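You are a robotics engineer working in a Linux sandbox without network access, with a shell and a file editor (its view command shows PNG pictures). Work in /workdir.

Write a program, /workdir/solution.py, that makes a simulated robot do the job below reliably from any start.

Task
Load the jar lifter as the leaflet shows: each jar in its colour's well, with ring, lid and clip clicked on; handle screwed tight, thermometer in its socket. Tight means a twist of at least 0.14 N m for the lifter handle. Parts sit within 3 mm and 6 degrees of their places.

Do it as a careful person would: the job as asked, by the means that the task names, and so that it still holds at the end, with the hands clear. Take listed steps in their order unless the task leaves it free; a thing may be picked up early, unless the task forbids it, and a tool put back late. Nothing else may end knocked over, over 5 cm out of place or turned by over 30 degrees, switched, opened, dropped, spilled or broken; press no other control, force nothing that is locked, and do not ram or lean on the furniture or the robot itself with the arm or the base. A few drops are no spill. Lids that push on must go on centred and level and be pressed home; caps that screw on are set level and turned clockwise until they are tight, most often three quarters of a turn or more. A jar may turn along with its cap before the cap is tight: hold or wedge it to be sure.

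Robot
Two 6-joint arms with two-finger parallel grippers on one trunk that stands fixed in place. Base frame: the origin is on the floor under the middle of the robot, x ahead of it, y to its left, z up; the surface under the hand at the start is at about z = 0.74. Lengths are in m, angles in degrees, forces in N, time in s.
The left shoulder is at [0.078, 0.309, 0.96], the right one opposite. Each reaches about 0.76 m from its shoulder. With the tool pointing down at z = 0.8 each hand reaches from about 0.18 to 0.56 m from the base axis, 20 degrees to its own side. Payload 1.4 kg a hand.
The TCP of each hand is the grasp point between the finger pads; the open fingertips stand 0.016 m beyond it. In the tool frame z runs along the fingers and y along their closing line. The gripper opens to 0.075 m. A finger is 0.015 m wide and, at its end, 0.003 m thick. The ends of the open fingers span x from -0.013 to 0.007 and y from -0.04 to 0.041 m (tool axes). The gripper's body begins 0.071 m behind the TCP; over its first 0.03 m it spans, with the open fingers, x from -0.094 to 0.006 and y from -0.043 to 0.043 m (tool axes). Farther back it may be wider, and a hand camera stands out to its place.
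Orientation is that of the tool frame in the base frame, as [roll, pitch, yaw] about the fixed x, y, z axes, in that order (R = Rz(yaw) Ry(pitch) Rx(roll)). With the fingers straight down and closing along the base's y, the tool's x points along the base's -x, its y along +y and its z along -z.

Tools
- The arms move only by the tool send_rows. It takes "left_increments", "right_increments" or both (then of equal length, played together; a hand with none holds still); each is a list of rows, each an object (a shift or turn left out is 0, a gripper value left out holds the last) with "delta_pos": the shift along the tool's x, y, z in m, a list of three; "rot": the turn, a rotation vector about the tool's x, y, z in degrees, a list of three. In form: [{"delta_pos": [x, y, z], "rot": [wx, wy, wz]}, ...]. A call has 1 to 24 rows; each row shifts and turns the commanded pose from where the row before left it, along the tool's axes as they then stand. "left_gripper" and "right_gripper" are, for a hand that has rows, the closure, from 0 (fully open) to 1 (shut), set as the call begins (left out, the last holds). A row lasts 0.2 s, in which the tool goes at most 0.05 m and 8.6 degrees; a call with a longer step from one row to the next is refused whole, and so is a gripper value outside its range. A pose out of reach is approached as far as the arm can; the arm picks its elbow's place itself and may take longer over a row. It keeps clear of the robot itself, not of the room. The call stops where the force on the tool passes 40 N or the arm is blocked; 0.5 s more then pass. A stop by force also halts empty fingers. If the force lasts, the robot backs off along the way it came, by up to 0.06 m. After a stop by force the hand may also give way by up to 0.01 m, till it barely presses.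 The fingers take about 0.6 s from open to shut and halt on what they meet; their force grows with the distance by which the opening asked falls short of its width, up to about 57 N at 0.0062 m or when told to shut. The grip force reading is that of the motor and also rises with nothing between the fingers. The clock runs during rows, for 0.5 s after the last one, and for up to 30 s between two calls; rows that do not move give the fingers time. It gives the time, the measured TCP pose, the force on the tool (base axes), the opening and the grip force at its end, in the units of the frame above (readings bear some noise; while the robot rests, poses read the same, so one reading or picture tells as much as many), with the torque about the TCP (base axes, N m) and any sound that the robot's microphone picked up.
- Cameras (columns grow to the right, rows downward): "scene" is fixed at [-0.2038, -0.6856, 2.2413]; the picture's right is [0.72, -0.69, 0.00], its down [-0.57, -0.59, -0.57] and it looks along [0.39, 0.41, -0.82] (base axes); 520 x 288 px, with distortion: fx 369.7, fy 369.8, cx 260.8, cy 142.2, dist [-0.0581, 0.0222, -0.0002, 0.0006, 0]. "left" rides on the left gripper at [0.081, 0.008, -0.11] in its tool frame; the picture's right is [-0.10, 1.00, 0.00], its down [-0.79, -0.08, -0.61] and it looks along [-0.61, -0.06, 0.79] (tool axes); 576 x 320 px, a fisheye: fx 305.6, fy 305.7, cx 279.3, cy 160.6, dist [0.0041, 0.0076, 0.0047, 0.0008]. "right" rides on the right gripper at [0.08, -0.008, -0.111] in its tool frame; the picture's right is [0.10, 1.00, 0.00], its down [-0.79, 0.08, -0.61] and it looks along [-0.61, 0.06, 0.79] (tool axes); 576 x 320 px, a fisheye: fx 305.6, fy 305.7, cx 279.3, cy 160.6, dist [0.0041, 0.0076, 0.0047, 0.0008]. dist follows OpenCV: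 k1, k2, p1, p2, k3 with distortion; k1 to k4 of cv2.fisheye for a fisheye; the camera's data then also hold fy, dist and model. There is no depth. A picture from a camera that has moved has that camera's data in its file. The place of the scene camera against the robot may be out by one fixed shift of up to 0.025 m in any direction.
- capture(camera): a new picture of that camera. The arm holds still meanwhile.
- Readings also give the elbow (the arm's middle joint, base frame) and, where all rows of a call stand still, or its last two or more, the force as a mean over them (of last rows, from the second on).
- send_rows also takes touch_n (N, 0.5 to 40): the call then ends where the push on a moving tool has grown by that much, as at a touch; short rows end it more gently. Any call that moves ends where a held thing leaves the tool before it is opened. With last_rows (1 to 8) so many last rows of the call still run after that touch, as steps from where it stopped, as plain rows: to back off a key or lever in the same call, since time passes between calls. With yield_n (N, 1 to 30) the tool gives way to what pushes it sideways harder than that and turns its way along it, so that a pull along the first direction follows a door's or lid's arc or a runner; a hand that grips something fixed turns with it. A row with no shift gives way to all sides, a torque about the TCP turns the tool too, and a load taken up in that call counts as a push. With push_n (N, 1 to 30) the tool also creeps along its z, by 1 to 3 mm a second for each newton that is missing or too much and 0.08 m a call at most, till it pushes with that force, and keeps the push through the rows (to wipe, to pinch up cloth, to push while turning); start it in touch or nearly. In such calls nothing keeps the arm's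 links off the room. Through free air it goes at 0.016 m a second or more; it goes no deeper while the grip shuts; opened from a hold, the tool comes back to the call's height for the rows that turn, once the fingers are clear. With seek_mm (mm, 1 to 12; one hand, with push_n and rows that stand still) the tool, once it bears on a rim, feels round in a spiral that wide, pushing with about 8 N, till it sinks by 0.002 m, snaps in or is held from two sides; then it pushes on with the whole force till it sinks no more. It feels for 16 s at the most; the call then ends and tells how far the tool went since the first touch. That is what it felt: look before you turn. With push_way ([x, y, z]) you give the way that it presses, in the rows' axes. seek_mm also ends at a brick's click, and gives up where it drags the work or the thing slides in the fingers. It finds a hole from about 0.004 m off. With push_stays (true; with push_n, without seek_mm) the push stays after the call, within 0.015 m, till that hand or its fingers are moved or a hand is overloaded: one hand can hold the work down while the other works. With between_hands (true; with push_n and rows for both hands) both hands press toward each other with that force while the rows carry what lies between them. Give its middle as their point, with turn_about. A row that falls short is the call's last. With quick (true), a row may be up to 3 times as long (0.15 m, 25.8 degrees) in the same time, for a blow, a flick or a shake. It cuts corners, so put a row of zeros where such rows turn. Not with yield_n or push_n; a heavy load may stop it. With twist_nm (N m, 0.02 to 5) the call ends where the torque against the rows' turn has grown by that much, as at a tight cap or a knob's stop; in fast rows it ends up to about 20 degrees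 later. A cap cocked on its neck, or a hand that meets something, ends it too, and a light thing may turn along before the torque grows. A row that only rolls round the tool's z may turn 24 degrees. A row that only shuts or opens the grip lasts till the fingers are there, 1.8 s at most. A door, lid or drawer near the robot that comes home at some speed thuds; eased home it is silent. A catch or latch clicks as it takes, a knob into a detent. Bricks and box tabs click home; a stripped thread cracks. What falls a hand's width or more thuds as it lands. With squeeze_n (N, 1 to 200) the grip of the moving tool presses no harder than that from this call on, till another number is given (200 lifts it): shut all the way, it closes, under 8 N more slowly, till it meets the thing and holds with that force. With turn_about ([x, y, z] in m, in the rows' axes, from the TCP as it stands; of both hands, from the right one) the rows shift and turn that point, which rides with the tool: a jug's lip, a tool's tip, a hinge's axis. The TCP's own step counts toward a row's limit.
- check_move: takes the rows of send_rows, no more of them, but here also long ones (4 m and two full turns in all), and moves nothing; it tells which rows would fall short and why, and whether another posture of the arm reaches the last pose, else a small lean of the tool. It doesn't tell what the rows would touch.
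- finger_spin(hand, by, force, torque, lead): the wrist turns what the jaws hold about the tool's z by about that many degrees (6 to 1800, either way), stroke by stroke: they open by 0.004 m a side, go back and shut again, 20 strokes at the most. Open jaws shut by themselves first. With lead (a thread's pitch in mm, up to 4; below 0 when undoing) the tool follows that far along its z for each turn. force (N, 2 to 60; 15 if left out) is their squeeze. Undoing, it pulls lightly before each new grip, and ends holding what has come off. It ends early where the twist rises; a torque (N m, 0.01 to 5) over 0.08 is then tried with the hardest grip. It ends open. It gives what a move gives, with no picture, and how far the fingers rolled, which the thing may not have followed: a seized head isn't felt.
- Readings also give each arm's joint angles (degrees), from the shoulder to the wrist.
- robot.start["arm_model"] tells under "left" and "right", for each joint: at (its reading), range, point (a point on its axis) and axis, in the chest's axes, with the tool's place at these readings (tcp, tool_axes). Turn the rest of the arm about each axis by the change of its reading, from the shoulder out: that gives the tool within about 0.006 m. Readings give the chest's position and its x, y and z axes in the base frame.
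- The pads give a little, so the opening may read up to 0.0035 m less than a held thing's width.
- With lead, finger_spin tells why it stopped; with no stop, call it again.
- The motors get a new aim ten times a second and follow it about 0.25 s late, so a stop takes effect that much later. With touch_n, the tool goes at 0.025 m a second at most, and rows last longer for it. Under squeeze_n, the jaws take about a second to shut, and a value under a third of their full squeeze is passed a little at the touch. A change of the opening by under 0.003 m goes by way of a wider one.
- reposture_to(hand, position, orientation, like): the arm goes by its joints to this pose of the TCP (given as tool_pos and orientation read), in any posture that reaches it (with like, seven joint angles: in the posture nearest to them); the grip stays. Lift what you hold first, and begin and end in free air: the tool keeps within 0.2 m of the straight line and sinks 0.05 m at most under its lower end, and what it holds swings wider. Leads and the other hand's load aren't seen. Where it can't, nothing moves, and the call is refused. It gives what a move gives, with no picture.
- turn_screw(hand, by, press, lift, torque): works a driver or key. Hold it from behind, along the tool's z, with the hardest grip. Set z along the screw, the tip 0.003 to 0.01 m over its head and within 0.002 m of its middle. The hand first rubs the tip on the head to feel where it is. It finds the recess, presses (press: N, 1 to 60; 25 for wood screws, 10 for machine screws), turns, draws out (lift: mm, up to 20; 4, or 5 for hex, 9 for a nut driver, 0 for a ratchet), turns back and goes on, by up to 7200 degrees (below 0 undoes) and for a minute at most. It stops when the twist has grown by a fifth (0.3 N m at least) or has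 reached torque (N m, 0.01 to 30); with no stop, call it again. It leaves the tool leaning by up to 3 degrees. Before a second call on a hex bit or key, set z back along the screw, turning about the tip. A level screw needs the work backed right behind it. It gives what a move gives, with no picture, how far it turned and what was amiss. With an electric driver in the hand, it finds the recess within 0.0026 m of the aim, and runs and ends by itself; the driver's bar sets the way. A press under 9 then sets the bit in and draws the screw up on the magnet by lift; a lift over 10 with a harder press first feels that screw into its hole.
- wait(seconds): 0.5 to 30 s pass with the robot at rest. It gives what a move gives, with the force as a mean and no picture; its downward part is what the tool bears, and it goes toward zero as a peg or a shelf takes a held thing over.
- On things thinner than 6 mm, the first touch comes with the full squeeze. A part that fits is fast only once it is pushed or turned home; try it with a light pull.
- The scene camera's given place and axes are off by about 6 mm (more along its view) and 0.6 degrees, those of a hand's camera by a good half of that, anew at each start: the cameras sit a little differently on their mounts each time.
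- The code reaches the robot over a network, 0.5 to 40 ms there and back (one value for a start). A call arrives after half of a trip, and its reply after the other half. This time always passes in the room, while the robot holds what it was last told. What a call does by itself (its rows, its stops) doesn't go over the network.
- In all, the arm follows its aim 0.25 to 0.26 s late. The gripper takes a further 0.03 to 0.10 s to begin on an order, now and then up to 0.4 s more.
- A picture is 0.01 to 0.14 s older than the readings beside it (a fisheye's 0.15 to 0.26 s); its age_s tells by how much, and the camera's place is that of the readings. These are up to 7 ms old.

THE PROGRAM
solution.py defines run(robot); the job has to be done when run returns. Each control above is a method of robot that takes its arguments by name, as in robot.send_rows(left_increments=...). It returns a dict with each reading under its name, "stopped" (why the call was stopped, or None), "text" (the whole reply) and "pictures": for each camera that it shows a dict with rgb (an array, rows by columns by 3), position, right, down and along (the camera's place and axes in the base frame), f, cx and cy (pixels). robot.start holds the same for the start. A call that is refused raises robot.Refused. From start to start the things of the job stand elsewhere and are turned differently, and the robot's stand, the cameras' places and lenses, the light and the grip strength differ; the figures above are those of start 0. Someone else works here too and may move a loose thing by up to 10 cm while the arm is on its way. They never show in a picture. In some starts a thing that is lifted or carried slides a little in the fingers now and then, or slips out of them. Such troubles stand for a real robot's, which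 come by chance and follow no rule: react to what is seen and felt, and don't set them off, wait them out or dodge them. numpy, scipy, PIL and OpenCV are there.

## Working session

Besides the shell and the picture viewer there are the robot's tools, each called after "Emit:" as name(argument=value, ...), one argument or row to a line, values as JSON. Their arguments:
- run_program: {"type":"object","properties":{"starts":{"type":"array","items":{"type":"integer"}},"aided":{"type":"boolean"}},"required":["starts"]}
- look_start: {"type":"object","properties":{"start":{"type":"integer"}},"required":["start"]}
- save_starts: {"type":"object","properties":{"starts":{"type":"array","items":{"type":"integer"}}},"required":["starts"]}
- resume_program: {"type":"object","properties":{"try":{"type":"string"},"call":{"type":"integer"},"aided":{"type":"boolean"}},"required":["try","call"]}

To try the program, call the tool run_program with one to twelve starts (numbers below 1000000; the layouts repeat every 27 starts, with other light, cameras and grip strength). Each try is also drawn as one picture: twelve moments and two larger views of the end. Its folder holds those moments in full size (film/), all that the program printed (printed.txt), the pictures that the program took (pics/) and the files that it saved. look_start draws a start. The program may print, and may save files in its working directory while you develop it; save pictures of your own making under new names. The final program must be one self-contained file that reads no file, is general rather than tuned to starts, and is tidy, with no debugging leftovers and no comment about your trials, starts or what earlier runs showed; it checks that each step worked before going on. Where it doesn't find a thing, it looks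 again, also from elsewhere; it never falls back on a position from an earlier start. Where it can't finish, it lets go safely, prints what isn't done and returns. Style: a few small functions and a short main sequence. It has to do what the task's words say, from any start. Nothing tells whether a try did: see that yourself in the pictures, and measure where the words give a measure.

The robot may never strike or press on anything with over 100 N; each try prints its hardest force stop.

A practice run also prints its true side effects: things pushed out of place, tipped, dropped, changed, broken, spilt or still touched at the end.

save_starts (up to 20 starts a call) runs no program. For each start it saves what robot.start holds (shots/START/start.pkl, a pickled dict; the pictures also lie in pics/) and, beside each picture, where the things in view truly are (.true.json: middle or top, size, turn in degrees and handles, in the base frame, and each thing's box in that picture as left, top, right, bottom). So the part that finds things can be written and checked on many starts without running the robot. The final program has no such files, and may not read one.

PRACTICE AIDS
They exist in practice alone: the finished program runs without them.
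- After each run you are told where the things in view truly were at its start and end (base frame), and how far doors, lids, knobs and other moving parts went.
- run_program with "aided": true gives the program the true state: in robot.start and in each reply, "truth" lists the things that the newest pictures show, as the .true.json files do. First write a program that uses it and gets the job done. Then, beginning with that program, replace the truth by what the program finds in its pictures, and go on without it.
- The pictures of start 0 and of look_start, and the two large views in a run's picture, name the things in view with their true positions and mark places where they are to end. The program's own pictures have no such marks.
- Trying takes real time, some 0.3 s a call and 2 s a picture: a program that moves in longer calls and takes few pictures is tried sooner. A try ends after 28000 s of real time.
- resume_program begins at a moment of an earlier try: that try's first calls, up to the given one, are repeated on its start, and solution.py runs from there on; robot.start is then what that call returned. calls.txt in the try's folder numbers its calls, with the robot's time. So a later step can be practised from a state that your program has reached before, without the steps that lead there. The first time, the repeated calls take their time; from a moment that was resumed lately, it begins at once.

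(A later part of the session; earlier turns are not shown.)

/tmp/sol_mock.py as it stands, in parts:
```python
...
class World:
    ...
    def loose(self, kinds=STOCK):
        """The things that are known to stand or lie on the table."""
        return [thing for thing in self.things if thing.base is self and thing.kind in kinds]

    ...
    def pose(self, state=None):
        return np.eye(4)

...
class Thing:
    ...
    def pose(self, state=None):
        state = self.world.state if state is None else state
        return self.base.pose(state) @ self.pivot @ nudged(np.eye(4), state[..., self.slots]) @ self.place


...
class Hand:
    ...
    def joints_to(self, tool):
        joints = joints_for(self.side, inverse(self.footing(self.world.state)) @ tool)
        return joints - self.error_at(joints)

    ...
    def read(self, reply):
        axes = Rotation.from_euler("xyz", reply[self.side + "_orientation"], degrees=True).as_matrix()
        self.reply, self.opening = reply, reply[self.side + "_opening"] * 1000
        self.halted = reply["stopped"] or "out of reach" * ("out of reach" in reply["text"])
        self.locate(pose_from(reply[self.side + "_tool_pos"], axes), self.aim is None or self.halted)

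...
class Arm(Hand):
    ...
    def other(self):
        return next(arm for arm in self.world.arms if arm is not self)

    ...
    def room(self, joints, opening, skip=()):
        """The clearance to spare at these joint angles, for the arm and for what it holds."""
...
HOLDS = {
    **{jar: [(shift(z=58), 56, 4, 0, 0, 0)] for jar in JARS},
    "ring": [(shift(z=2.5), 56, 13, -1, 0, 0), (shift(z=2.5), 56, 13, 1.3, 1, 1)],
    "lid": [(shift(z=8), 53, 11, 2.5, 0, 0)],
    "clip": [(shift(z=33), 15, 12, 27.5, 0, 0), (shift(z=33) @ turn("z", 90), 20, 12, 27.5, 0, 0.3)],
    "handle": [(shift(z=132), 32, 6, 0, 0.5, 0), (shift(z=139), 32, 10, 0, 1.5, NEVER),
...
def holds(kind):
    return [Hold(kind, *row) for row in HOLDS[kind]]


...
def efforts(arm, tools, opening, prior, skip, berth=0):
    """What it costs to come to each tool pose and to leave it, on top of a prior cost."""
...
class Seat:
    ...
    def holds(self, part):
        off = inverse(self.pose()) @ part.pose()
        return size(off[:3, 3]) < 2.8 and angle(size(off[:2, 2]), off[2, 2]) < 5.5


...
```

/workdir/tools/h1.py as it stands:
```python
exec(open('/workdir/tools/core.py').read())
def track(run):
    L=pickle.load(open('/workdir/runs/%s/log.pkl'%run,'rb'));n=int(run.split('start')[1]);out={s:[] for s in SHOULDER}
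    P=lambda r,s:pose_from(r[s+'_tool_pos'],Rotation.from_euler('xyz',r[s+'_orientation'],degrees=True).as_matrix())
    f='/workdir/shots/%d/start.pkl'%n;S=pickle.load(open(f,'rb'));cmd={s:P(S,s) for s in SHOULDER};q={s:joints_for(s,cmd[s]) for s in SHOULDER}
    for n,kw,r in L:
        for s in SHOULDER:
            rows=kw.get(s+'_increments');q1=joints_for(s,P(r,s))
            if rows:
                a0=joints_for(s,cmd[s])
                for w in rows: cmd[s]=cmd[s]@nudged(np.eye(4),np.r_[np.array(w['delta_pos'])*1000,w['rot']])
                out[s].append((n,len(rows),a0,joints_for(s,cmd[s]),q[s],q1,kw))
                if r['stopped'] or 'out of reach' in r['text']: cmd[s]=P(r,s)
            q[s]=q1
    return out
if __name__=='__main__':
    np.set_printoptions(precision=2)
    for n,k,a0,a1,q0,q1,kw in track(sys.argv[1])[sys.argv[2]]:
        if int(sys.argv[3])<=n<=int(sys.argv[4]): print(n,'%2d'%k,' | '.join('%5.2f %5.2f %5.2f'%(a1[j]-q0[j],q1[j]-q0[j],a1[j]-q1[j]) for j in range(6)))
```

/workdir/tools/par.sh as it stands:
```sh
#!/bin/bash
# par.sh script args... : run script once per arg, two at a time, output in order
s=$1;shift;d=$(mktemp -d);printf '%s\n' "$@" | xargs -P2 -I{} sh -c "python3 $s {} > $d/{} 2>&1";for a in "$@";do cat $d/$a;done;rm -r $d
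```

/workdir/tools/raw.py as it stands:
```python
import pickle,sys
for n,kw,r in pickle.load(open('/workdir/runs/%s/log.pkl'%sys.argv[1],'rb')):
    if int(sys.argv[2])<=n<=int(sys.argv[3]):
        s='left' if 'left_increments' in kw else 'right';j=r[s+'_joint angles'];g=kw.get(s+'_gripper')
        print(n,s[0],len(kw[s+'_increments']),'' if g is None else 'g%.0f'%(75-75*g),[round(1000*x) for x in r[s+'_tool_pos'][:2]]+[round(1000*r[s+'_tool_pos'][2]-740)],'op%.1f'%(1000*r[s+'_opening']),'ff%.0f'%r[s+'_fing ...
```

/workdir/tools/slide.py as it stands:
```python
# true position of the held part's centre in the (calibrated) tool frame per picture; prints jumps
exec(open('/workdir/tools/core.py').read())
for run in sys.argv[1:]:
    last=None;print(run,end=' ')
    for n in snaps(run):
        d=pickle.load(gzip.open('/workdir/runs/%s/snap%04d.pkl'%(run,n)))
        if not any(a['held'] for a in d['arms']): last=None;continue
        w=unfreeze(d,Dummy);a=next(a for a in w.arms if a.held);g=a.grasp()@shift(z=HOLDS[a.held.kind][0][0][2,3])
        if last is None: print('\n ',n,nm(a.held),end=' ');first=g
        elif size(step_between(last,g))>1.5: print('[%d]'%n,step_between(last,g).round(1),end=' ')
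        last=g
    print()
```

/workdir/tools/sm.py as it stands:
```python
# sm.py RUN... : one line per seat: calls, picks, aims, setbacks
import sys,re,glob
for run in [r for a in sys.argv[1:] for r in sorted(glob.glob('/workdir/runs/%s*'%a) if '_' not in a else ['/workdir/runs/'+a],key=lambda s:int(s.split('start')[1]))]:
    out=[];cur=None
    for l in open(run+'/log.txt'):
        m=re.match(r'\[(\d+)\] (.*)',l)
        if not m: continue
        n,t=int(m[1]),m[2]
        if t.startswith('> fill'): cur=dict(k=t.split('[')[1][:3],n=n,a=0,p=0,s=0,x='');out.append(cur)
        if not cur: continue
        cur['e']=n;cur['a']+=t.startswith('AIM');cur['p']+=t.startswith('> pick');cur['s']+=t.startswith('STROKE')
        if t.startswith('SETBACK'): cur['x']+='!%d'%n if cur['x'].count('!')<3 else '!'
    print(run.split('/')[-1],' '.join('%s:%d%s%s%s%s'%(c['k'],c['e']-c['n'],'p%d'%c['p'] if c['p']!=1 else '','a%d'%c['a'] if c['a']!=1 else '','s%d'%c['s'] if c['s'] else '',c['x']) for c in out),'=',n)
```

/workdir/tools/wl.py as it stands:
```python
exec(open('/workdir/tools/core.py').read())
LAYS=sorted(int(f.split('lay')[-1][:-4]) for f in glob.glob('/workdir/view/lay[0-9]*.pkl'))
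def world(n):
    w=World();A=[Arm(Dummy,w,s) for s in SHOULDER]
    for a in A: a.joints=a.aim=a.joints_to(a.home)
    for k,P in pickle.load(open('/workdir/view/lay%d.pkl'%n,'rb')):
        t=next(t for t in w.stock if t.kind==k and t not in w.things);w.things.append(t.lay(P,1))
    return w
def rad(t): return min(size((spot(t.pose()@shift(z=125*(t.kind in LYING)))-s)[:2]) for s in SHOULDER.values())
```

```bash
cd /workdir
cat > tools/g1.py <<'EOF'
exec(open('/workdir/tools/wl.py').read())
n,k=sys.argv[1].split(':');w=world(int(n));t=max((t for t in w.loose() if t.kind.startswith(k)),key=rad);out=[]
for skip in ([t],w.loose()):
  o=[]
  for h,row in zip(holds(t.kind),HOLDS[t.kind]):
    c,a=min(((efforts(a,t.pose()@h.tools,h.opening,0*h.carrying,skip),a) for a in w.arms),key=lambda x:x[0].min())
    if np.isfinite(c.min()):
        T=t.pose()@h.tools.reshape(-1,4,4)[c.argmin()];q=a.joints_to(T)
        o.append((c.min()+(h.width in(24,13))*1.5,'w%dz%d c%.1f cant%.0f j3 %.0f rm%.0f'%(h.width,row[0][2,3],c.min(),np.degrees(np.arcsin(abs(T[2,1]))),q[2],a.room(q,h.opening,(a.other.body,*skip)))))
  out.append(', '.join(s for c,s in sorted(o)[:3 if len(skip)==1 else 2]))
print(n,k,'r%d'%rad(t),' || '.join(out))
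EOF
tools/par.sh tools/g1.py {1,2,3,5,6,10,11,18,19,20,23,24}:h {4,9,22,25}:t {0,12,13,14,15,18}:lid; tail -5 /tmp/mock1/log.txt /tmp/mock3/log.txt | cut -c1-200; for n in 1 11; do grep STROKE runs/023_start$n/log.txt | cut -d']' -f2 | sed -n '11,17p'; done
```

```text
1 h r624 w14z95 c1.4 cant23 j3 -50 rm1, w24z134 c0.0 cant4 j3 -36 rm16 || w14z95 c1.4 cant23 j3 -50 rm1, w24z134 c0.0 cant4 j3 -22 rm15
2 h r644 w24z134 c0.1 cant6 j3 -43 rm9 || w24z134 c0.1 cant6 j3 -28 rm16
3 h r635 w14z95 c0.2 cant0 j3 -49 rm3, w24z134 c0.2 cant3 j3 -52 rm7 || w14z95 c0.2 cant0 j3 -49 rm3, w14z75 c0.3 cant0 j3 -41 rm2
5 h r728  || 
6 h r619 w24z134 c0.4 cant4 j3 -49 rm2 || w14z95 c1.5 cant24 j3 -47 rm0, w24z134 c0.0 cant4 j3 -18 rm15
10 h r628 w24z134 c0.2 cant5 j3 -35 rm4 || w24z134 c0.0 cant5 j3 -22 rm15, w14z95 c1.9 cant25 j3 -55 rm0
11 h r673 w14z95 c1.4 cant13 j3 -60 rm0, w24z134 c0.1 cant3 j3 -33 rm8 || w14z55 c0.8 cant1 j3 -58 rm1, w14z75 c0.9 cant7 j3 -58 rm0
18 h r715  || w14z55 c0.5 cant2 j3 -51 rm1
19 h r632 w24z134 c0.2 cant5 j3 -47 rm5 || w24z134 c0.0 cant5 j3 -18 rm16, w14z95 c1.8 cant27 j3 -47 rm0
20 h r627  || w14z35 c0.9 cant19 j3 -51 rm4, w14z55 c1.0 cant19 j3 -52 rm5
23 h r636 w24z134 c0.0 cant4 j3 -28 rm15, w14z95 c2.3 cant31 j3 -55 rm0 || w24z134 c0.0 cant4 j3 -26 rm16, w14z95 c2.3 cant31 j3 -55 rm0
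24 h r629 w24z134 c0.1 cant5 j3 -34 rm9, w14z95 c1.8 cant26 j3 -53 rm0 || w24z134 c0.0 cant5 j3 -21 rm16, w14z95 c1.8 cant26 j3 -53 rm0
4 t r711 w6z72 c0.3 cant6 j3 -48 rm3, w6z55 c0.4 cant0 j3 -44 rm1, w6z90 c0.6 cant12 j3 -56 rm4 || w6z72 c0.3 cant6 j3 -48 rm3, w6z55 c0.4 cant0 j3 -44 rm1
9 t r702  || 
22 t r695 w6z90 c3.5 cant41 j3 -60 rm2 || w13z119 c0.5 cant8 j3 -53 rm3, w6z90 c3.5 cant41 j3 -60 rm2
25 t r698 w13z119 c0.2 cant7 j3 -47 rm9, w6z72 c3.3 cant42 j3 -53 rm1, w6z90 c3.4 cant42 j3 -53 rm1 || w13z119 c0.2 cant7 j3 -47 rm9, w6z90 c3.0 cant42 j3 -51 rm4
0 lid r681  || 
12 lid r657  || w53z8 c0.3 cant0 j3 -39 rm2
13 lid r670 w53z8 c0.4 cant0 j3 -54 rm2 || w53z8 c0.4 cant0 j3 -49 rm2
14 lid r658 w53z8 c0.3 cant0 j3 -40 rm2 || w53z8 c0.3 cant0 j3 -40 rm2
15 lid r688  || 
18 lid r675 w53z8 c0.5 cant0 j3 -55 rm2 || w53z8 c0.5 cant0 j3 -55 rm2
 STROKE F [5, -2, 8, 4, 5, 2, 8, 1
 STROKE F [-2, 3, 4, 2, 5, 0, 2, -2
 STROKE F [2, 6, 4, 5, 7, 20, 16, 1
 STROKE T [3, 17, 9, 14, 17, 26, 20, 2
 STROKE F [3, 20, 12, 15, 18, 20, 18, 2
 STROKE F [5, 17, 10, 12, 13, 23, 16, 0
 STROKE F [1, 12, 6, 14, 17, 15, 17, 2
 STROKE F [3, 2, 7, 2, 2, 5, 7, 1
 STROKE F [-2, 3, 0, -1, 6, -1, 4, -2
 STROKE F [-1, 6, 1, 10, 20, 16, 19, 3
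 STROKE F [0, 15, 6, 13, 13, 17, 18, 7
 STROKE F [3, 12, 7, 7, 14, 14, 18, 4
 STROKE F [7, 22, 7, 5, 12, 12, 15, 6
 STROKE F [5, 15, 7, 5, 8, 13, 8, 7tail: option used in invalid context -- 5
```

```bash
cd /workdir && wc -l src/* && cat src/a_geom.py src/b_shapes.py src/c_models.py
```

```text
  140 src/a_geom.py
  135 src/b_shapes.py
   23 src/c_models.py
   88 src/d_vision.py
  248 src/e_world.py
  178 src/f_arms.py
   86 src/g_find.py
  136 src/h_plan.py
  108 src/i_look.py
   95 src/j_skills.py
  108 src/k_fit.py
   97 src/l_job.py
 1442 total
"""Load the jar lifter: handle, jars, rings, lids, clips, thermometer.

Lengths are in mm and angles in degrees; z is measured from the table top. A pose is a 4 x 4
matrix, and most functions take stacks of them. One Kalman filter holds the errors of both arms and
the poses of all things; each picture updates it by matching the things' edges.
"""
import collections
import copy
import functools
import itertools

import cv2
import numpy as np
from scipy.spatial import ConvexHull
from scipy.spatial.transform import Rotation

# ---------------------------------------------------------------------------------------- poses


def shift(x=0.0, y=0.0, z=0.0):
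    offset = np.stack(np.broadcast_arrays(x, y, z), -1)
    pose = np.tile(np.eye(4), offset.shape[:-1] + (1, 1))
    pose[..., :3, 3] = offset
    return pose


def turn(axis, angle):
    i, j = {"x": (1, 2), "y": (2, 0), "z": (0, 1)}[axis]
    pose = shift(np.zeros(np.shape(angle)))
    pose[..., i, i] = pose[..., j, j] = np.cos(np.radians(angle))
    pose[..., j, i] = np.sin(np.radians(angle))
    pose[..., i, j] = -pose[..., j, i]
    return pose


def nudged(pose, step):
    """The pose shifted by step[:3] and turned about its own origin by the vector step[3:]."""
    step = np.asarray(step, float)
    out = shift(*np.moveaxis(step[..., :3], -1, 0)) @ pose
    out[..., :3, :3] = Rotation.from_rotvec(step[..., 3:], degrees=True).as_matrix() @ pose[..., :3, :3]
    return out


def step_between(start, end):
    spin = Rotation.from_matrix(end[..., :3, :3] @ np.swapaxes(start[..., :3, :3], -1, -2))
    return np.concatenate([spot(end) - spot(start), spin.as_rotvec(degrees=True)], -1)


def spot(pose):
    return pose[..., :3, 3]


def moved(pose, points):
    return points @ np.swapaxes(pose[..., :3, :3], -1, -2) + pose[..., None, :3, 3]


def size(vectors):
    return np.linalg.norm(vectors, axis=-1)


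def angle(y, x):
    return np.degrees(np.arctan2(y, x))


inverse = np.linalg.inv
DOWN = turn("y", 180)

# ----------------------------------------------------------------------------------- kinematics

TABLE = 740.0
SHOULDER = {"left": np.array([60.0, 300, 220]), "right": np.array([60.0, -300, 220])}
AXES = "zyyyxz"
LINKS = [shift(20), shift(z=264), shift(245, 0, 60), shift(z=-74), shift(), shift(-44, 0, -166.3) @ DOWN]
LOWEST = np.array([-140, -80, -64, -175, -85, -115])
HIGHEST = np.array([140, 112, 75, -5, 85, 115])


def pose_from(position, axes):
    """A pose from the robot's readings, which are in metres from the floor."""
    pose = shift(*np.multiply(position, 1000) - [0, 0, TABLE])
    pose[:3, :3] = axes
    return pose


def frames(side, joints):
    """The frames of the six joints and, last, of the tool."""
    out = [shift(*SHOULDER[side])]
    for axis, link, joint in zip(AXES, LINKS, np.moveaxis(joints, -1, 0)):
        out[-1] = out[-1] @ turn(axis, joint)
        out.append(out[-1] @ link)
    return out


def stance_for(side, tool):
    """The arm's heading, its wrist's reach and height, and the tool's spin, tilt and cant."""
    wrist = tool @ inverse(LINKS[5])
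    x, y, z = np.moveaxis(spot(wrist) - SHOULDER[side], -1, 0)
    m = turn("z", -angle(y, x)) @ wrist
    pitch = np.arctan2(m[..., 0, 2], m[..., 2, 2])
    return np.stack([angle(y, x), np.hypot(x, y) - 20 + 74 * np.sin(pitch), z + 74 * np.cos(pitch),
                     angle(m[..., 1, 0], m[..., 0, 0]), angle(-m[..., 2, 0], size(m[..., :2, 0])),
                     angle(m[..., 2, 1], m[..., 2, 2])], -1)


def joints_at(stance):
    """Joint angles for a stance; out of reach, the elbow comes out past its limit."""
    heading, out, up, spin, tilt, cant = np.moveaxis(stance, -1, 0)
    upper, fore = 264, np.hypot(245, 60)
    bend = np.arccos(np.clip((out**2 + up**2 - upper**2 - fore**2) / (2 * upper * fore), -1, 1))
    shoulder = angle(out, up) - angle(fore * np.sin(bend), upper + fore * np.cos(bend))
    elbow, m = np.degrees(bend) - angle(245, 60), turn("z", spin) @ turn("y", tilt) @ turn("x", cant)
    return np.stack([heading, shoulder, elbow, angle(m[..., 0, 2], m[..., 2, 2]) - shoulder - elbow,
                     angle(-m[..., 1, 2], size(m[..., 1, :2])), angle(m[..., 1, 0], m[..., 1, 1])], -1)


def joints_for(side, tool):
    return joints_at(stance_for(side, tool))


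def slack(joints):
    """How far the joints are from the nearest limit."""
    return np.minimum(joints - LOWEST, HIGHEST - joints).min(-1)


def limited(joints):
    return np.clip(joints, LOWEST - 1, HIGHEST + 1)


def torques(chain, point, force):
    """Joint torques (N m) from a force (N) at a point."""
    return np.stack([np.sum(f[..., :3, "xyz".index(axis)] * np.cross(point - spot(f), force), -1)
                     for axis, f in zip(AXES, chain)], -1) / 1000


def weight_torques(chain):
    centres = spot(chain[2]), spot(chain[3]), spot(chain[6] @ shift(-41, 0, -120))
    return sum(torques(chain, centre, [0, 0, -weight]) * (np.arange(6) < bearers)
               for centre, weight, bearers in zip(centres, (12, 9, 9), (2, 3, 6)))


# --------------------------------------------------------------------------------------- shapes


def circle(radius, spacing):
    a = np.linspace(0, 2 * np.pi, max(8, int(2 * np.pi * radius / spacing)), endpoint=False)
    return np.stack([np.cos(a), np.sin(a), 0 * a], 1)


def between(start, end, spacing):
    count = max(1, round(np.linalg.norm(np.subtract(end, start)) / spacing))
    return np.linspace(start, end, 2 * count + 1)[1::2]


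def line(start, end):
    """Rows of point and direction along a straight edge."""
    return [[*point, *(end - start) / size(end - start)] for point in between(start, end, min(2, size(end - start) / 3))]


class Tube:
    """A cylinder along z, with or without a bore."""

    def __init__(self, paint, radius, low, high, bore=0, at=(0, 0)):
        self.paint, self.radius, self.low, self.high, self.bore = paint, radius, low, high, bore
        self.at = np.array([*at, 0.0])
        spacing = 4 + radius / 5
        hoops = [(r, z) for r in between(bore, radius, spacing) for z in (low, high)]
        hoops += [(radius, z) for z in between(low, high, spacing)]
        self.skin = np.vstack([self.at + circle(r, spacing) * r + [0, 0, z] for r, z in hoops])

    def edges(self, eye):
        """Rows of point and direction along the rims and along the outline seen from eye."""
        out = []
        for r, z in itertools.product({self.radius, self.bore} - {0}, (self.low, self.high)):
            ring = circle(r, 2 + r / 20)
            out.append(np.hstack([self.at + ring * r + [0, 0, z], np.cross([0, 0, 1], ring)]))
        x, y, _ = eye - self.at
        for a in np.arctan2(y, x) + np.array([-1, 1]) * np.arccos(min(1, self.radius / np.hypot(x, y))):
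            foot = self.at[:2] + self.radius * np.array([np.cos(a), np.sin(a)])
            out += [[*foot, z, 0, 0, 1] for z in between(self.low, self.high, 3)]
        return np.vstack(out)

    def passed(self, points, eye):
        """How much of the solid lies between each point and the eye."""
        p, d = points - self.at, eye - points + 1e-9
        enter, leave = np.sort([(self.low - p[:, 2]) / d[:, 2], (self.high - p[:, 2]) / d[:, 2]], 0)
        a, b, c = (np.sum(u[:, :2] * v[:, :2], 1) for u, v in ((d, d), (p, d), (p, p)))
        root = np.sqrt(np.maximum(b * b - a * (c - np.square([[self.radius], [self.bore]])), 0))
        span = np.minimum(leave, (root - b) / a).clip(0, 1) - np.maximum(enter, (-root - b) / a).clip(0, 1)
        return np.subtract(*span.clip(0)) * size(d)

    def gap(self, points):
        out = size(points[..., :2] - self.at[:2]) - self.radius
        over = np.maximum(points[..., 2] - self.high, self.low - points[..., 2])
        return np.where((out > 0) & (over > 0), np.hypot(out, over), np.maximum(out, over))


class Fruit(Tube):
    """A cylinder that shows a colour but no sharp edges."""

    def edges(self, eye):
        return np.zeros((0, 6))


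class Hull:
    """The convex solid around some corners."""

    def __init__(self, paint, corners):
        hull = ConvexHull(corners)
        self.paint, self.planes = paint, np.unique(hull.equations.round(6), axis=0)
        pairs = [(i, j) for i, near in enumerate(hull.neighbors) for j in near
                 if i < j and hull.equations[i, :3] @ hull.equations[j, :3] < 0.95]
        ends = [hull.points[np.intersect1d(*hull.simplices[[i, j]])] for i, j in pairs]
        self.lines = np.vstack([line(a, b) for a, b in ends if size(b - a) > 1])
        inner = [between(middle, (middle + 4 * corner) / 5, 9) for face in hull.points[hull.simplices]
                 for middle in [face.mean(0)] for corner in face]
        self.skin = np.vstack(inner)

    def edges(self, eye):
        return self.lines

    def passed(self, points, eye):
        rate = (eye - points) @ self.planes[:, :3].T + 1e-9
        meet = -(points @ self.planes[:, :3].T + self.planes[:, 3]) / rate
        span = np.where(rate > 0, meet, 1).min(1).clip(0, 1) - np.where(rate < 0, meet, 0).max(1).clip(0, 1)
        return span.clip(0) * size(eye - points)

    def gap(self, points):
        return (points @ self.planes[:, :3].T + self.planes[:, 3]).max(-1)


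class Wire:
    """A line to be matched in pictures, with no body."""
    paint = "glass"

    def __init__(self, corners):
        self.skin, self.lines = corners, np.vstack([line(*pair) for pair in zip(corners, corners[1:])])

    def edges(self, eye):
        return self.lines


def box(paint, *spans):
    return Hull(paint, list(itertools.product(*spans)))


def finger(side, opening):
    """Four sections through a finger, from the tip back; the last corner is the front outer one."""
    sections = [(-9, 0, 1.7, 16.1), (-36.6, 1, 6.6, -11.6), (-71.5, 3, 23.8, -52.8), (-92, 3, 23.8, -62)]
    return np.array([[(x, side * (y + 0.523 * opening), z) for x in (back, 4.9) for y in (inner, outer)]
                     for back, inner, outer, z in sections])


@functools.cache
def gripper(opening):
    """The gripper in the tool frame: two pieces for each finger, rack, rail, motor, camera and bracket."""
    fingers = [Hull("black", np.vstack(finger(side, opening)[piece])) for piece in ([0, 1], [1, 2, 3]) for side in (-1, 1)]
    return fingers + [box("black", (-94, 6), (-24 - opening / 2, 35 - opening / 2), (-76, -62)),
                      box("black", (-84, -2), (-53, 53), (-86, -69)),
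                      Tube("black", 30, -200, -86, at=(-44, 0)), Tube("black", 18, -131, -97, at=(84, 0)),
                      box("black", (-20, 84), (-15, 15), (-135, -115))]


def thinned(points, spacing):
    return points[np.unique((points / spacing).round(), axis=0, return_index=True)[1]]


@functools.cache
def probes(opening):
    """Points all over the gripper, closest together at the fingertips."""
    solids = gripper(opening)
    points = np.vstack([s.edges(np.ones(3))[:, :3] for s in solids] + [s.skin for s in solids])
    tips = [finger(side, opening)[0] for side in (-1, 1)]
    return np.vstack([*tips, thinned(points[points[:, 2] > -15], 7), thinned(points[points[:, 2] <= -15], 18)])


WELLS = {"green": (0, 62), "orange": (53.7, -31), "purple": (-53.7, -31)}
JARS = {"gooseberry jar": ("green", "green"), "apricot jar": ("orange", "apricot"), "plum jar": ("purple", "purple")}
SOCKET = (0, -78)
SHAPES = {
    "lifter": [Tube("grey", 98.3, 4, 12), Tube("any", 9, 12, 42, 3.9, SOCKET), Tube("any", 8.5, 12, 25.2),
               Tube("any", 2.7, 25.2, 35.2), *(Tube(paint, 34.1, 12, 27.7, 29, at) for paint, at in WELLS.items())],
    **{jar: [Tube("glass", 28, 0, 70.6), Tube(paint, 18.6, 73, 82.5), Fruit(paint, 18, 2, 60)] for jar, (_, paint) in JARS.items()},
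    "ring": [Tube("red", 28, 0, 4, 22.5)],
    "lid": [Tube("gold", 24, 12.2, 15), Tube("gold", 26.3, 0, 12.2)],
    "clip": [box("black", (-10.2, 10.2), (-7.5, 7.5), (26.4, 37.7)), box("steel", (-31.6, 31.6), (-9, 9), (26, 26.4)),
             box("any", (31.2, 31.6), (-9, 9), (0, 26)), box("any", (-31.6, -31.2), (-9, 9), (0, 26))],
    "handle": [Tube("any", 11.9, 142.3, 146), Tube("black", 15.8, 122, 142.3), Tube("steel", 6.8, 0, 122, 3.3)],
    "thermometer": [Tube("steel", 18.9, 113.2, 126), Tube("steel", 3, 0, 113.2)],
    "block": [box("brown", (-65, 65), (-35, 35), (0, 38))],
    "board": [box("brown", (-125, 125), (-36, 36), (0, 8)), *(Tube("any", 20.5, 8, 24, 0, (x, 0)) for x in (-86, 0, 86))],
    "shelf": [box("black", (-120, 140), (-460, 460), (90, 165))],
}
# How things that don't stand upright lie on the table, with their heads at the origin.
LYING = {"handle": shift(z=16.7) @ turn("x", 85.8) @ shift(z=-132), "thermometer": shift(z=19.7) @ turn("x", 82) @ shift(z=-120)}
# After how many degrees each thing that isn't round looks the same again.
TURNS = {"lifter": 360, "handle": 360, "thermometer": 360, "clip": 180, "block": 180, "board": 180}
STOCK = ["lifter", *["ring"] * 3, "board", "block", *JARS, *["lid"] * 3, "handle", *["clip"] * 3, "thermometer"]
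```

```bash
cd /workdir && cat src/d_vision.py src/e_world.py
```

```text
# ------------------------------------------------------------------------------------- pictures

# A tint is log(red / green), log(green / blue) and log(brightness), shifted so that the table reads WOOD.
# Glare pales a paint, so each is a line from a pale to a deep tint, with a width and a range of brightness.
WOOD = np.array([0.3, 0.36, 0])
PAINTS = {
    "green": ((-0.03, 0.2), (-0.25, 1.1), 0.06, (-9, 9)),
    "orange": ((0.3, 0.5), (0.68, 0.95), 0.06, (-9, 9)),
    "purple": ((0.17, -0.07), (0.7, -0.5), 0.07, (-9, 9)),
    "apricot": ((0.21, 0.11), (0.54, 0.52), 0.03, (-0.8, 9)),
    "red": ((0.62, 0.27), (1.1, 0.33), 0.08, (-9, 9)),
    "gold": ((0.08, 0.29), (0.25, 0.8), 0.04, (-9, 9)),
    "brown": ((0.28, 0.24), (0.56, 0.51), 0.024, (-9, 9)),
    "steel": ((0, 0), (0.14, 0.17), 0.04, (-0.2, 9)),
    "black": ((-0.02, -0.02), (0.08, 0.06), 0.04, (-9, -0.25)),
    "grey": ((0, 0), (0.1, 0.12), 0.05, (-9, 9)),
}


def blurred(image, sigma):
    return cv2.GaussianBlur(image, (0, 0), sigma)


def lookup(image, pixels):
    u, v = np.moveaxis((pixels + 0.5).astype(np.int32), -1, 0)
    return image[v.clip(0, image.shape[0] - 1), u.clip(0, image.shape[1] - 1)]


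class Picture:
    """A hand camera's picture, with maps of its edges' directions and of its paints."""

    def __init__(self, data, hand):
        self.data, self.hand, self.camera = data, copy.copy(hand), hand.camera(hand.world.state)
        self.rgb = blurred(data["rgb"].astype(np.float32), 0.6)
        self.inside = np.pad(np.ones(np.subtract(self.rgb.shape[:2], 8), bool), 4)
        self.free = self.inside & ~self.cover(hand.pose(), gripper(round(hand.opening))[:6])
        red, green, blue = np.moveaxis(np.log(self.rgb + 10), -1, 0)
        self.tint = np.dstack([red - green, green - blue, (red + green + blue) / 3])
        dx, dy = (cv2.Sobel(self.tint * np.float32([1.5, 1, 1]), -1, *d) / 8 for d in ((1, 0), (0, 1)))
        strength = np.sum(dx * dx + dy * dy, 2, keepdims=True) + 0.05**2
        self.grain = np.dstack([np.sum(dy * dy - dx * dx, 2), -2 * np.sum(dx * dy, 2)]) / strength
        table = self.pixels(np.mgrid[200:650:15, -550:550:15, :1].reshape(3, -1).T)
        table = lookup(self.tint, table[lookup(self.free, table)])
        hand.table_tints += [np.median(table, 0)] if len(table) > 200 else []
        self.tint += np.float32(WOOD - np.median(hand.table_tints or [(0.25, 0.25, 4.6)], 0))
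        self.paints = {"glass": self.free, "any": self.free}

    def project(self, points):
        """Pixels of points that are given in the camera's frame."""
        lens, off = self.data, size(points[..., :2]) + 1e-9
        a = np.minimum(np.arctan2(off, points[..., 2]), 1.4)
        scale = a * np.polyval([*lens["dist"][::-1], 1], a * a) / off
        return points[..., :2] * scale[..., None] * [lens["f"], lens["fy"]] + [lens["cx"], lens["cy"]]

    def pixels(self, points):
        return self.project(moved(inverse(self.camera), points))

    def cover(self, pose, solids):
        """The pixels on or next to some solids."""
        cover = np.zeros(self.inside.shape, np.uint8)
        for solid in solids:
            outline = self.pixels(moved(pose, np.vstack([solid.skin, solid.edges(np.ones(3))[:, :3]])))
            cv2.fillConvexPoly(cover, cv2.convexHull(outline.round().astype(np.int32)), 1)
        return cv2.dilate(cover, np.ones((7, 7), np.uint8)) > 0

    def paint(self, name):
        """How well each pixel fits a paint, from 0 to 1."""
        if name not in self.paints:
            pale, deep, width, lights = map(np.float32, PAINTS[name])
            colour, way, light = self.tint[..., :2] - pale, deep - pale, self.tint[..., 2]
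            aside = size(colour - (colour @ way / (way @ way)).clip(0, 1)[..., None] * way)
            miss = (2 * aside / width - 2).clip(0) ** 2 + ((light - light.clip(*lights)) / 0.2) ** 2
            self.paints[name] = np.exp(-miss.clip(0, 20)) * self.free
        return self.paints[name]

    def edges_near(self, pixels, normals, reach):
        """How far along each normal the likeliest edge lies, and whether there is one."""
        steps = np.arange(-reach - 0.75, reach + 0.8, 0.25)
        grid = (pixels[:, None] + normals[:, None] * steps[:, None]).astype(np.float32)
        colours = cv2.remap(self.rgb, grid[..., 0], grid[..., 1], cv2.INTER_CUBIC)
        slope, steps = size(colours[:, 4:] - colours[:, :-4]), steps[3:-3]
        before, here, after = slope[:, :-2], slope[:, 1:-1], slope[:, 2:]
        peaks = here * (here >= np.maximum(before, after)) * np.exp(-(steps / reach) ** 2)
        best = np.arange(len(pixels)), peaks.argmax(1)
        fine = (before - after)[best] / np.minimum((before - 2 * here + after)[best], -1e-6) / 8
        return steps[best[1]] + fine.clip(-0.2, 0.2), peaks[best] > 3


# ---------------------------------------------------------------------------------------- world


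class World:
    """The filter's state and covariance, and the things whose poses it holds."""

    def __init__(self):
        self.state, self.cov, self.random = np.zeros(0), np.zeros((0, 0)), np.random.default_rng(0)
        self.arms, self.things = [], [Thing(self, "shelf")]
        self.stock = [Thing(self, kind) for kind in STOCK]
        self.lifter = self.stock[0]

    def loose(self, kinds=STOCK):
        """The things that are known to stand or lie on the table."""
        return [thing for thing in self.things if thing.base is self and thing.kind in kinds]

    def claim(self, spread):
        """Add states with these standard deviations, and return their indices."""
        count = len(spread)
        self.state, self.cov = np.pad(self.state, (0, count)), np.pad(self.cov, (0, count))
        slots = np.arange(len(self.state))[-count:]
        self.fade(slots, spread, 0)
        return slots

    def fade(self, slots, spread, keep=1.0):
        """Keep a share of what is known about some states, and add fresh doubt."""
        scale = np.ones(len(self.state))
        scale[slots] = keep
        self.state, self.cov = self.state * scale, self.cov * np.outer(scale, scale)
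        self.cov[slots, slots] += np.square(spread)

    def pose(self, state=None):
        return np.eye(4)

    def unhidden(self, points, eye, things):
        depth = np.zeros(len(points))
        for thing in things:
            local = moved(inverse(thing.pose()), np.vstack([points, eye]))
            depth += sum(s.passed(local[:-1], local[-1]) for s in thing.solids if s.paint != "glass")
        return depth < 0.5

    def gaps(self, points, skip=(), floor=0):
        """How far each point is from the table and from the things."""
        gaps = points[..., 2] - floor
        for thing in self.things:
            pose = thing.pose()
            near = size(points - spot(pose)) < thing.extent + 70
            if thing not in skip and near.any():
                berth = 30 * (thing.kind == "hand")
                gaps[near] = np.minimum(gaps[near], thing.gap(moved(inverse(pose), points[near])) - berth)
        return gaps


class Thing:
    """Some solids that ride on a base: the world, a hand or another thing."""

    def __init__(self, world, kind, solids=None):
        self.world, self.kind, self.solids = world, kind, solids or SHAPES[kind]
        self.skin = np.vstack([solid.skin for solid in self.solids])
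        self.slots, self.extent = world.claim([0.01] * 6), size(self.skin).max()
        self.base, self.pivot, self.place = world, np.eye(4), np.eye(4)

    def rides_on(self, thing):
        return self is thing or isinstance(self.base, Thing) and self.base.rides_on(thing)

    def gap(self, points):
        return np.min([solid.gap(points) for solid in self.solids], 0)

    def put(self, base, pose, spread, pivot=None):
        """Set it on a base; the spread is along and about the axes of a pivot, or else of the base."""
        place = inverse(base.pose()) @ pose
        self.base, self.pivot = base, shift(*spot(place)) if pivot is None else inverse(base.pose()) @ pivot
        self.place = inverse(self.pivot) @ place
        self.world.fade(self.slots, spread, 0)
        return self

    def lay(self, pose, doubt):
        """Set it on the table; a lying thing may also lean on something."""
        lying = self.kind in LYING
        yaw, tilt = doubt * 40 / self.extent * (self.kind in TURNS) + 0.01, 0.5 * doubt * lying + 0.04
        head = pose @ inverse(LYING[self.kind]) @ shift(z=18) if lying else None
        return self.put(self.world, pose, [doubt, doubt, tilt / 2, tilt, 0.04, yaw], head)

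    def pose(self, state=None):
        state = self.world.state if state is None else state
        return self.base.pose(state) @ self.pivot @ nudged(np.eye(4), state[..., self.slots]) @ self.place


class Match:
    """The best fit of a thing to a picture, within what the filter allows."""

    def __init__(self, picture, thing):
        self.picture, self.thing, self.world = picture, thing, thing.world
        self.mask = picture.inside if thing.kind == "fingers" else picture.free
        self.edge = self.colour = self.seen = self.merit = 0.0
        self.z = np.zeros(6)
        root = np.linalg.cholesky(self.world.cov + 1e-9 * np.eye(len(self.world.cov)))
        doubt = step_between(self.relative(self.world.state), self.relative(self.world.state + root.T / 100))
        self.modes = np.linalg.svd(doubt, full_matrices=False)[0].T @ root.T
        ray = np.linspace(spot(picture.camera), spot(thing.pose()), 20)
        self.screens = [t for t in self.world.things if t not in (thing, picture.hand.body)
                        and np.min(size(ray - spot(t.pose())) - np.linspace(10, 10 + thing.extent, 20)) < t.extent]
        if self.outline(loosely=True):
            fits = [copy.copy(self).fit(z) for z in (self.z, self.search())]
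            vars(self).update(vars(max(fits, key=lambda m: m.merit - 0.003 * m.z @ m.z)))

    def fit(self, z):
        self.z = z
        if all(self.outline() and self.refine(reach) for reach in (3, 2)):
            self.edge = np.mean(self.trust * np.exp(-self.miss**2 / 2))
            fits = [lookup(self.picture.paint(p), self.pixels(skin)[0]).mean() for p, skin in self.skins.items()]
            self.colour = np.mean(fits or self.edge)
            self.merit = 0.8 * self.edge + 0.2 * self.colour
        return self

    def relative(self, state):
        return inverse(self.picture.hand.camera(state)) @ self.thing.pose(state)

    def pixels(self, points):
        """Where points of the thing show, and how that changes with the six modes of doubt."""
        z = self.z + np.eye(7, 6, -1) / 100
        pixels = self.picture.project(moved(self.relative(self.world.state + z @ self.modes), points))
        return pixels[0], (pixels[1:] - pixels[0]) * 100

    def outline(self, loosely=False):
        """Choose the edge and skin points that can be seen; False if they are too few."""
        thing, mask = self.thing, self.picture.inside if loosely else self.mask
        eye = spot(inverse(self.relative(self.world.state + self.z @ self.modes)))

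        def bare(points, things):
            return self.world.unhidden(moved(thing.pose(), points), moved(thing.pose(), eye)[0], things)

        lines = np.vstack([s.edges(eye) for s in thing.solids])
        lines = lines[bare(lines[:, :3], [thing])]
        shown = bare(lines[:, :3], self.screens) & lookup(self.mask, self.pixels(lines[:, :3])[0])
        self.points, self.seen = lines[shown, :3], shown.mean()
        along = self.pixels(self.points + lines[shown, 3:] / 10)[0] - self.pixels(self.points)[0]
        du, dv = (along / (size(along)[:, None] + 1e-9)).T
        self.normals, self.grain = np.stack([dv, -du], 1), np.stack([du * du - dv * dv, 2 * du * dv], 1)
        self.skins = {}
        for paint in sorted({s.paint for s in thing.solids} & set(PAINTS)):
            skin = np.vstack([s.skin for s in thing.solids if s.paint == paint])
            skin = skin[bare(skin, self.screens + [thing]) & lookup(self.picture.free, self.pixels(skin)[0])]
            if len(skin) > 3:
                self.skins[paint] = skin[::1 + len(skin) // 40]
        return len(self.points) >= 12

    def search(self):
        """Try many poses against ever sharper maps of edges and paints."""
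        rng, few = np.random.default_rng(0), slice(None, None, 1 + len(self.points) // 150)
        best, width = np.zeros((1, 6)), 1.3 * np.eye(6)
        for sigma in (6, 3, 1.5, 0.8):
            start, slopes = self.pixels(self.points[few])
            axes, spread, _ = np.linalg.svd(slopes.reshape(6, -1) / np.sqrt(len(start)), full_matrices=False)
            if spread[0] < 1.5 * sigma and sigma > 1:
                continue
            z = best[rng.integers(len(best), size=1500)] + rng.normal(size=(1500, 6)) @ width
            grain = blurred(self.picture.grain * self.mask[..., None], sigma)
            score = np.sum(lookup(grain, start + np.tensordot(z - self.z, slopes, 1)) * self.grain[few], 2).mean(1)
            for paint, skin in self.skins.items():
                start, slopes = self.pixels(skin)
                fits = lookup(blurred(self.picture.paint(paint), sigma), start + np.tensordot(z - self.z, slopes, 1))
                score += 0.6 * fits.mean(1) / len(self.skins)
            best = z[np.argsort(0.004 * np.sum(z * z, 1) - score)[:15]]
            self.z, width = best[0], (axes * np.minimum(0.7, 0.8 * sigma / (spread + 1e-9))).T
        return self.z

    def refine(self, reach):
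        start = self.pixels(self.points)[0]
        offset, found = self.picture.edges_near(start, self.normals, reach)
        goal = start + self.normals * offset[:, None]
        self.trust = found * (np.sum(lookup(self.picture.grain, goal) * self.grain, 1) / 0.4).clip(0, 1)
        for _ in range(4):
            pixels, slopes = self.pixels(self.points)
            self.miss, rows = np.sum((goal - pixels) * self.normals, 1), np.sum(slopes * self.normals, 2)
            weight = self.trust / (1 + (4 * self.miss / reach) ** 2) / (0.3 + len(goal) / 150)
            self.information = (rows * weight) @ rows.T + np.eye(6)
            self.z = self.z + np.linalg.solve(self.information, rows @ (weight * self.miss) - self.z)
        return True

    def accept(self):
        self.world.state = self.world.state + self.z @ self.modes
        self.world.cov = self.world.cov - self.modes.T @ (np.eye(6) - inverse(self.information)) @ self.modes


def sight(picture, thing):
    """Update the filter if a picture shows a thing; False if it plainly isn't there, None if it can't be told."""
    match = Match(picture, thing)
    if match.seen > 0.15 and match.merit > 0.42 and size(match.z) < 5.5:
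        match.accept()
        return True
    return False if match.seen > 0.6 else None


PLAY = np.array([0.1, 0.08, 0.08, 0.12, 0.12, 0.12])
BACKLASH = np.array([0.17, 0, 0, 0.1, 0.1, 0.05])
STIFFNESS = np.radians([80, 80, 80, 10, 10, 10])  # N m per degree


class Hand:
    """Where a hand truly is: its motors' readings, corrected by the filter."""

    def __init__(self, world, side):
        self.world, self.side, self.joints, self.aim = world, side, np.zeros(6), None
        self.offset, self.sag = world.claim([0.8, 0.8, 1, 2, 2, 2]), world.claim([0.01, 0.1, 0.2, 0.4, 0.4, 0.01])
        self.foot, self.mount = world.claim([10, 3, 3, 0.3, 0.8, 0.01]), world.claim([3, 2, 3.5, 0.3, 0.3, 0.3])
        self.play, self.table_tints = world.claim(PLAY), []
        self.sign = np.sign(SHOULDER[side][1])
        self.lens = shift(80.3, 7.9 * self.sign, -110.8) @ turn("z", 90 + 5.6 * self.sign) @ turn("x", -37.74)

    def pose(self, state=None):
        x = self.world.state if state is None else state
        joints = self.joints + self.lash + x[..., self.offset] + x[..., self.sag] * self.load + x[..., self.play]
        return self.footing(x) @ frames(self.side, joints)[6]

    def footing(self, state):
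        foot = shift(*SHOULDER[self.side])
        return nudged(foot, state[..., self.foot]) @ inverse(foot)

    def error_at(self, joints):
        x = self.world.state
        return x[self.offset] + x[self.sag] * weight_torques(frames(self.side, joints))

    def frames_at(self, joints):
        return self.footing(self.world.state) @ np.array(frames(self.side, joints + self.error_at(joints)))

    def joints_to(self, tool):
        joints = joints_for(self.side, inverse(self.footing(self.world.state)) @ tool)
        return joints - self.error_at(joints)

    def camera(self, state):
        return self.pose(state) @ nudged(self.lens, state[..., self.mount])

    def read(self, reply):
        axes = Rotation.from_euler("xyz", reply[self.side + "_orientation"], degrees=True).as_matrix()
        self.reply, self.opening = reply, reply[self.side + "_opening"] * 1000
        self.halted = reply["stopped"] or "out of reach" * ("out of reach" in reply["text"])
        self.locate(pose_from(reply[self.side + "_tool_pos"], axes), self.aim is None or self.halted)

    def locate(self, tool, new_aim=False):
        joints = joints_for(self.side, tool)
        keep = np.exp(-np.abs(joints - self.joints) / 3)
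        self.world.fade(self.play, PLAY * np.sqrt(1 - keep**2), keep)
        self.joints, self.aim = joints, joints if new_aim else self.aim
        self.load = weight_torques(frames(self.side, joints))
        self.lash = BACKLASH * np.tanh((self.load - STIFFNESS * (self.aim - joints)) / np.repeat([0.2, 0.05], 3))
```

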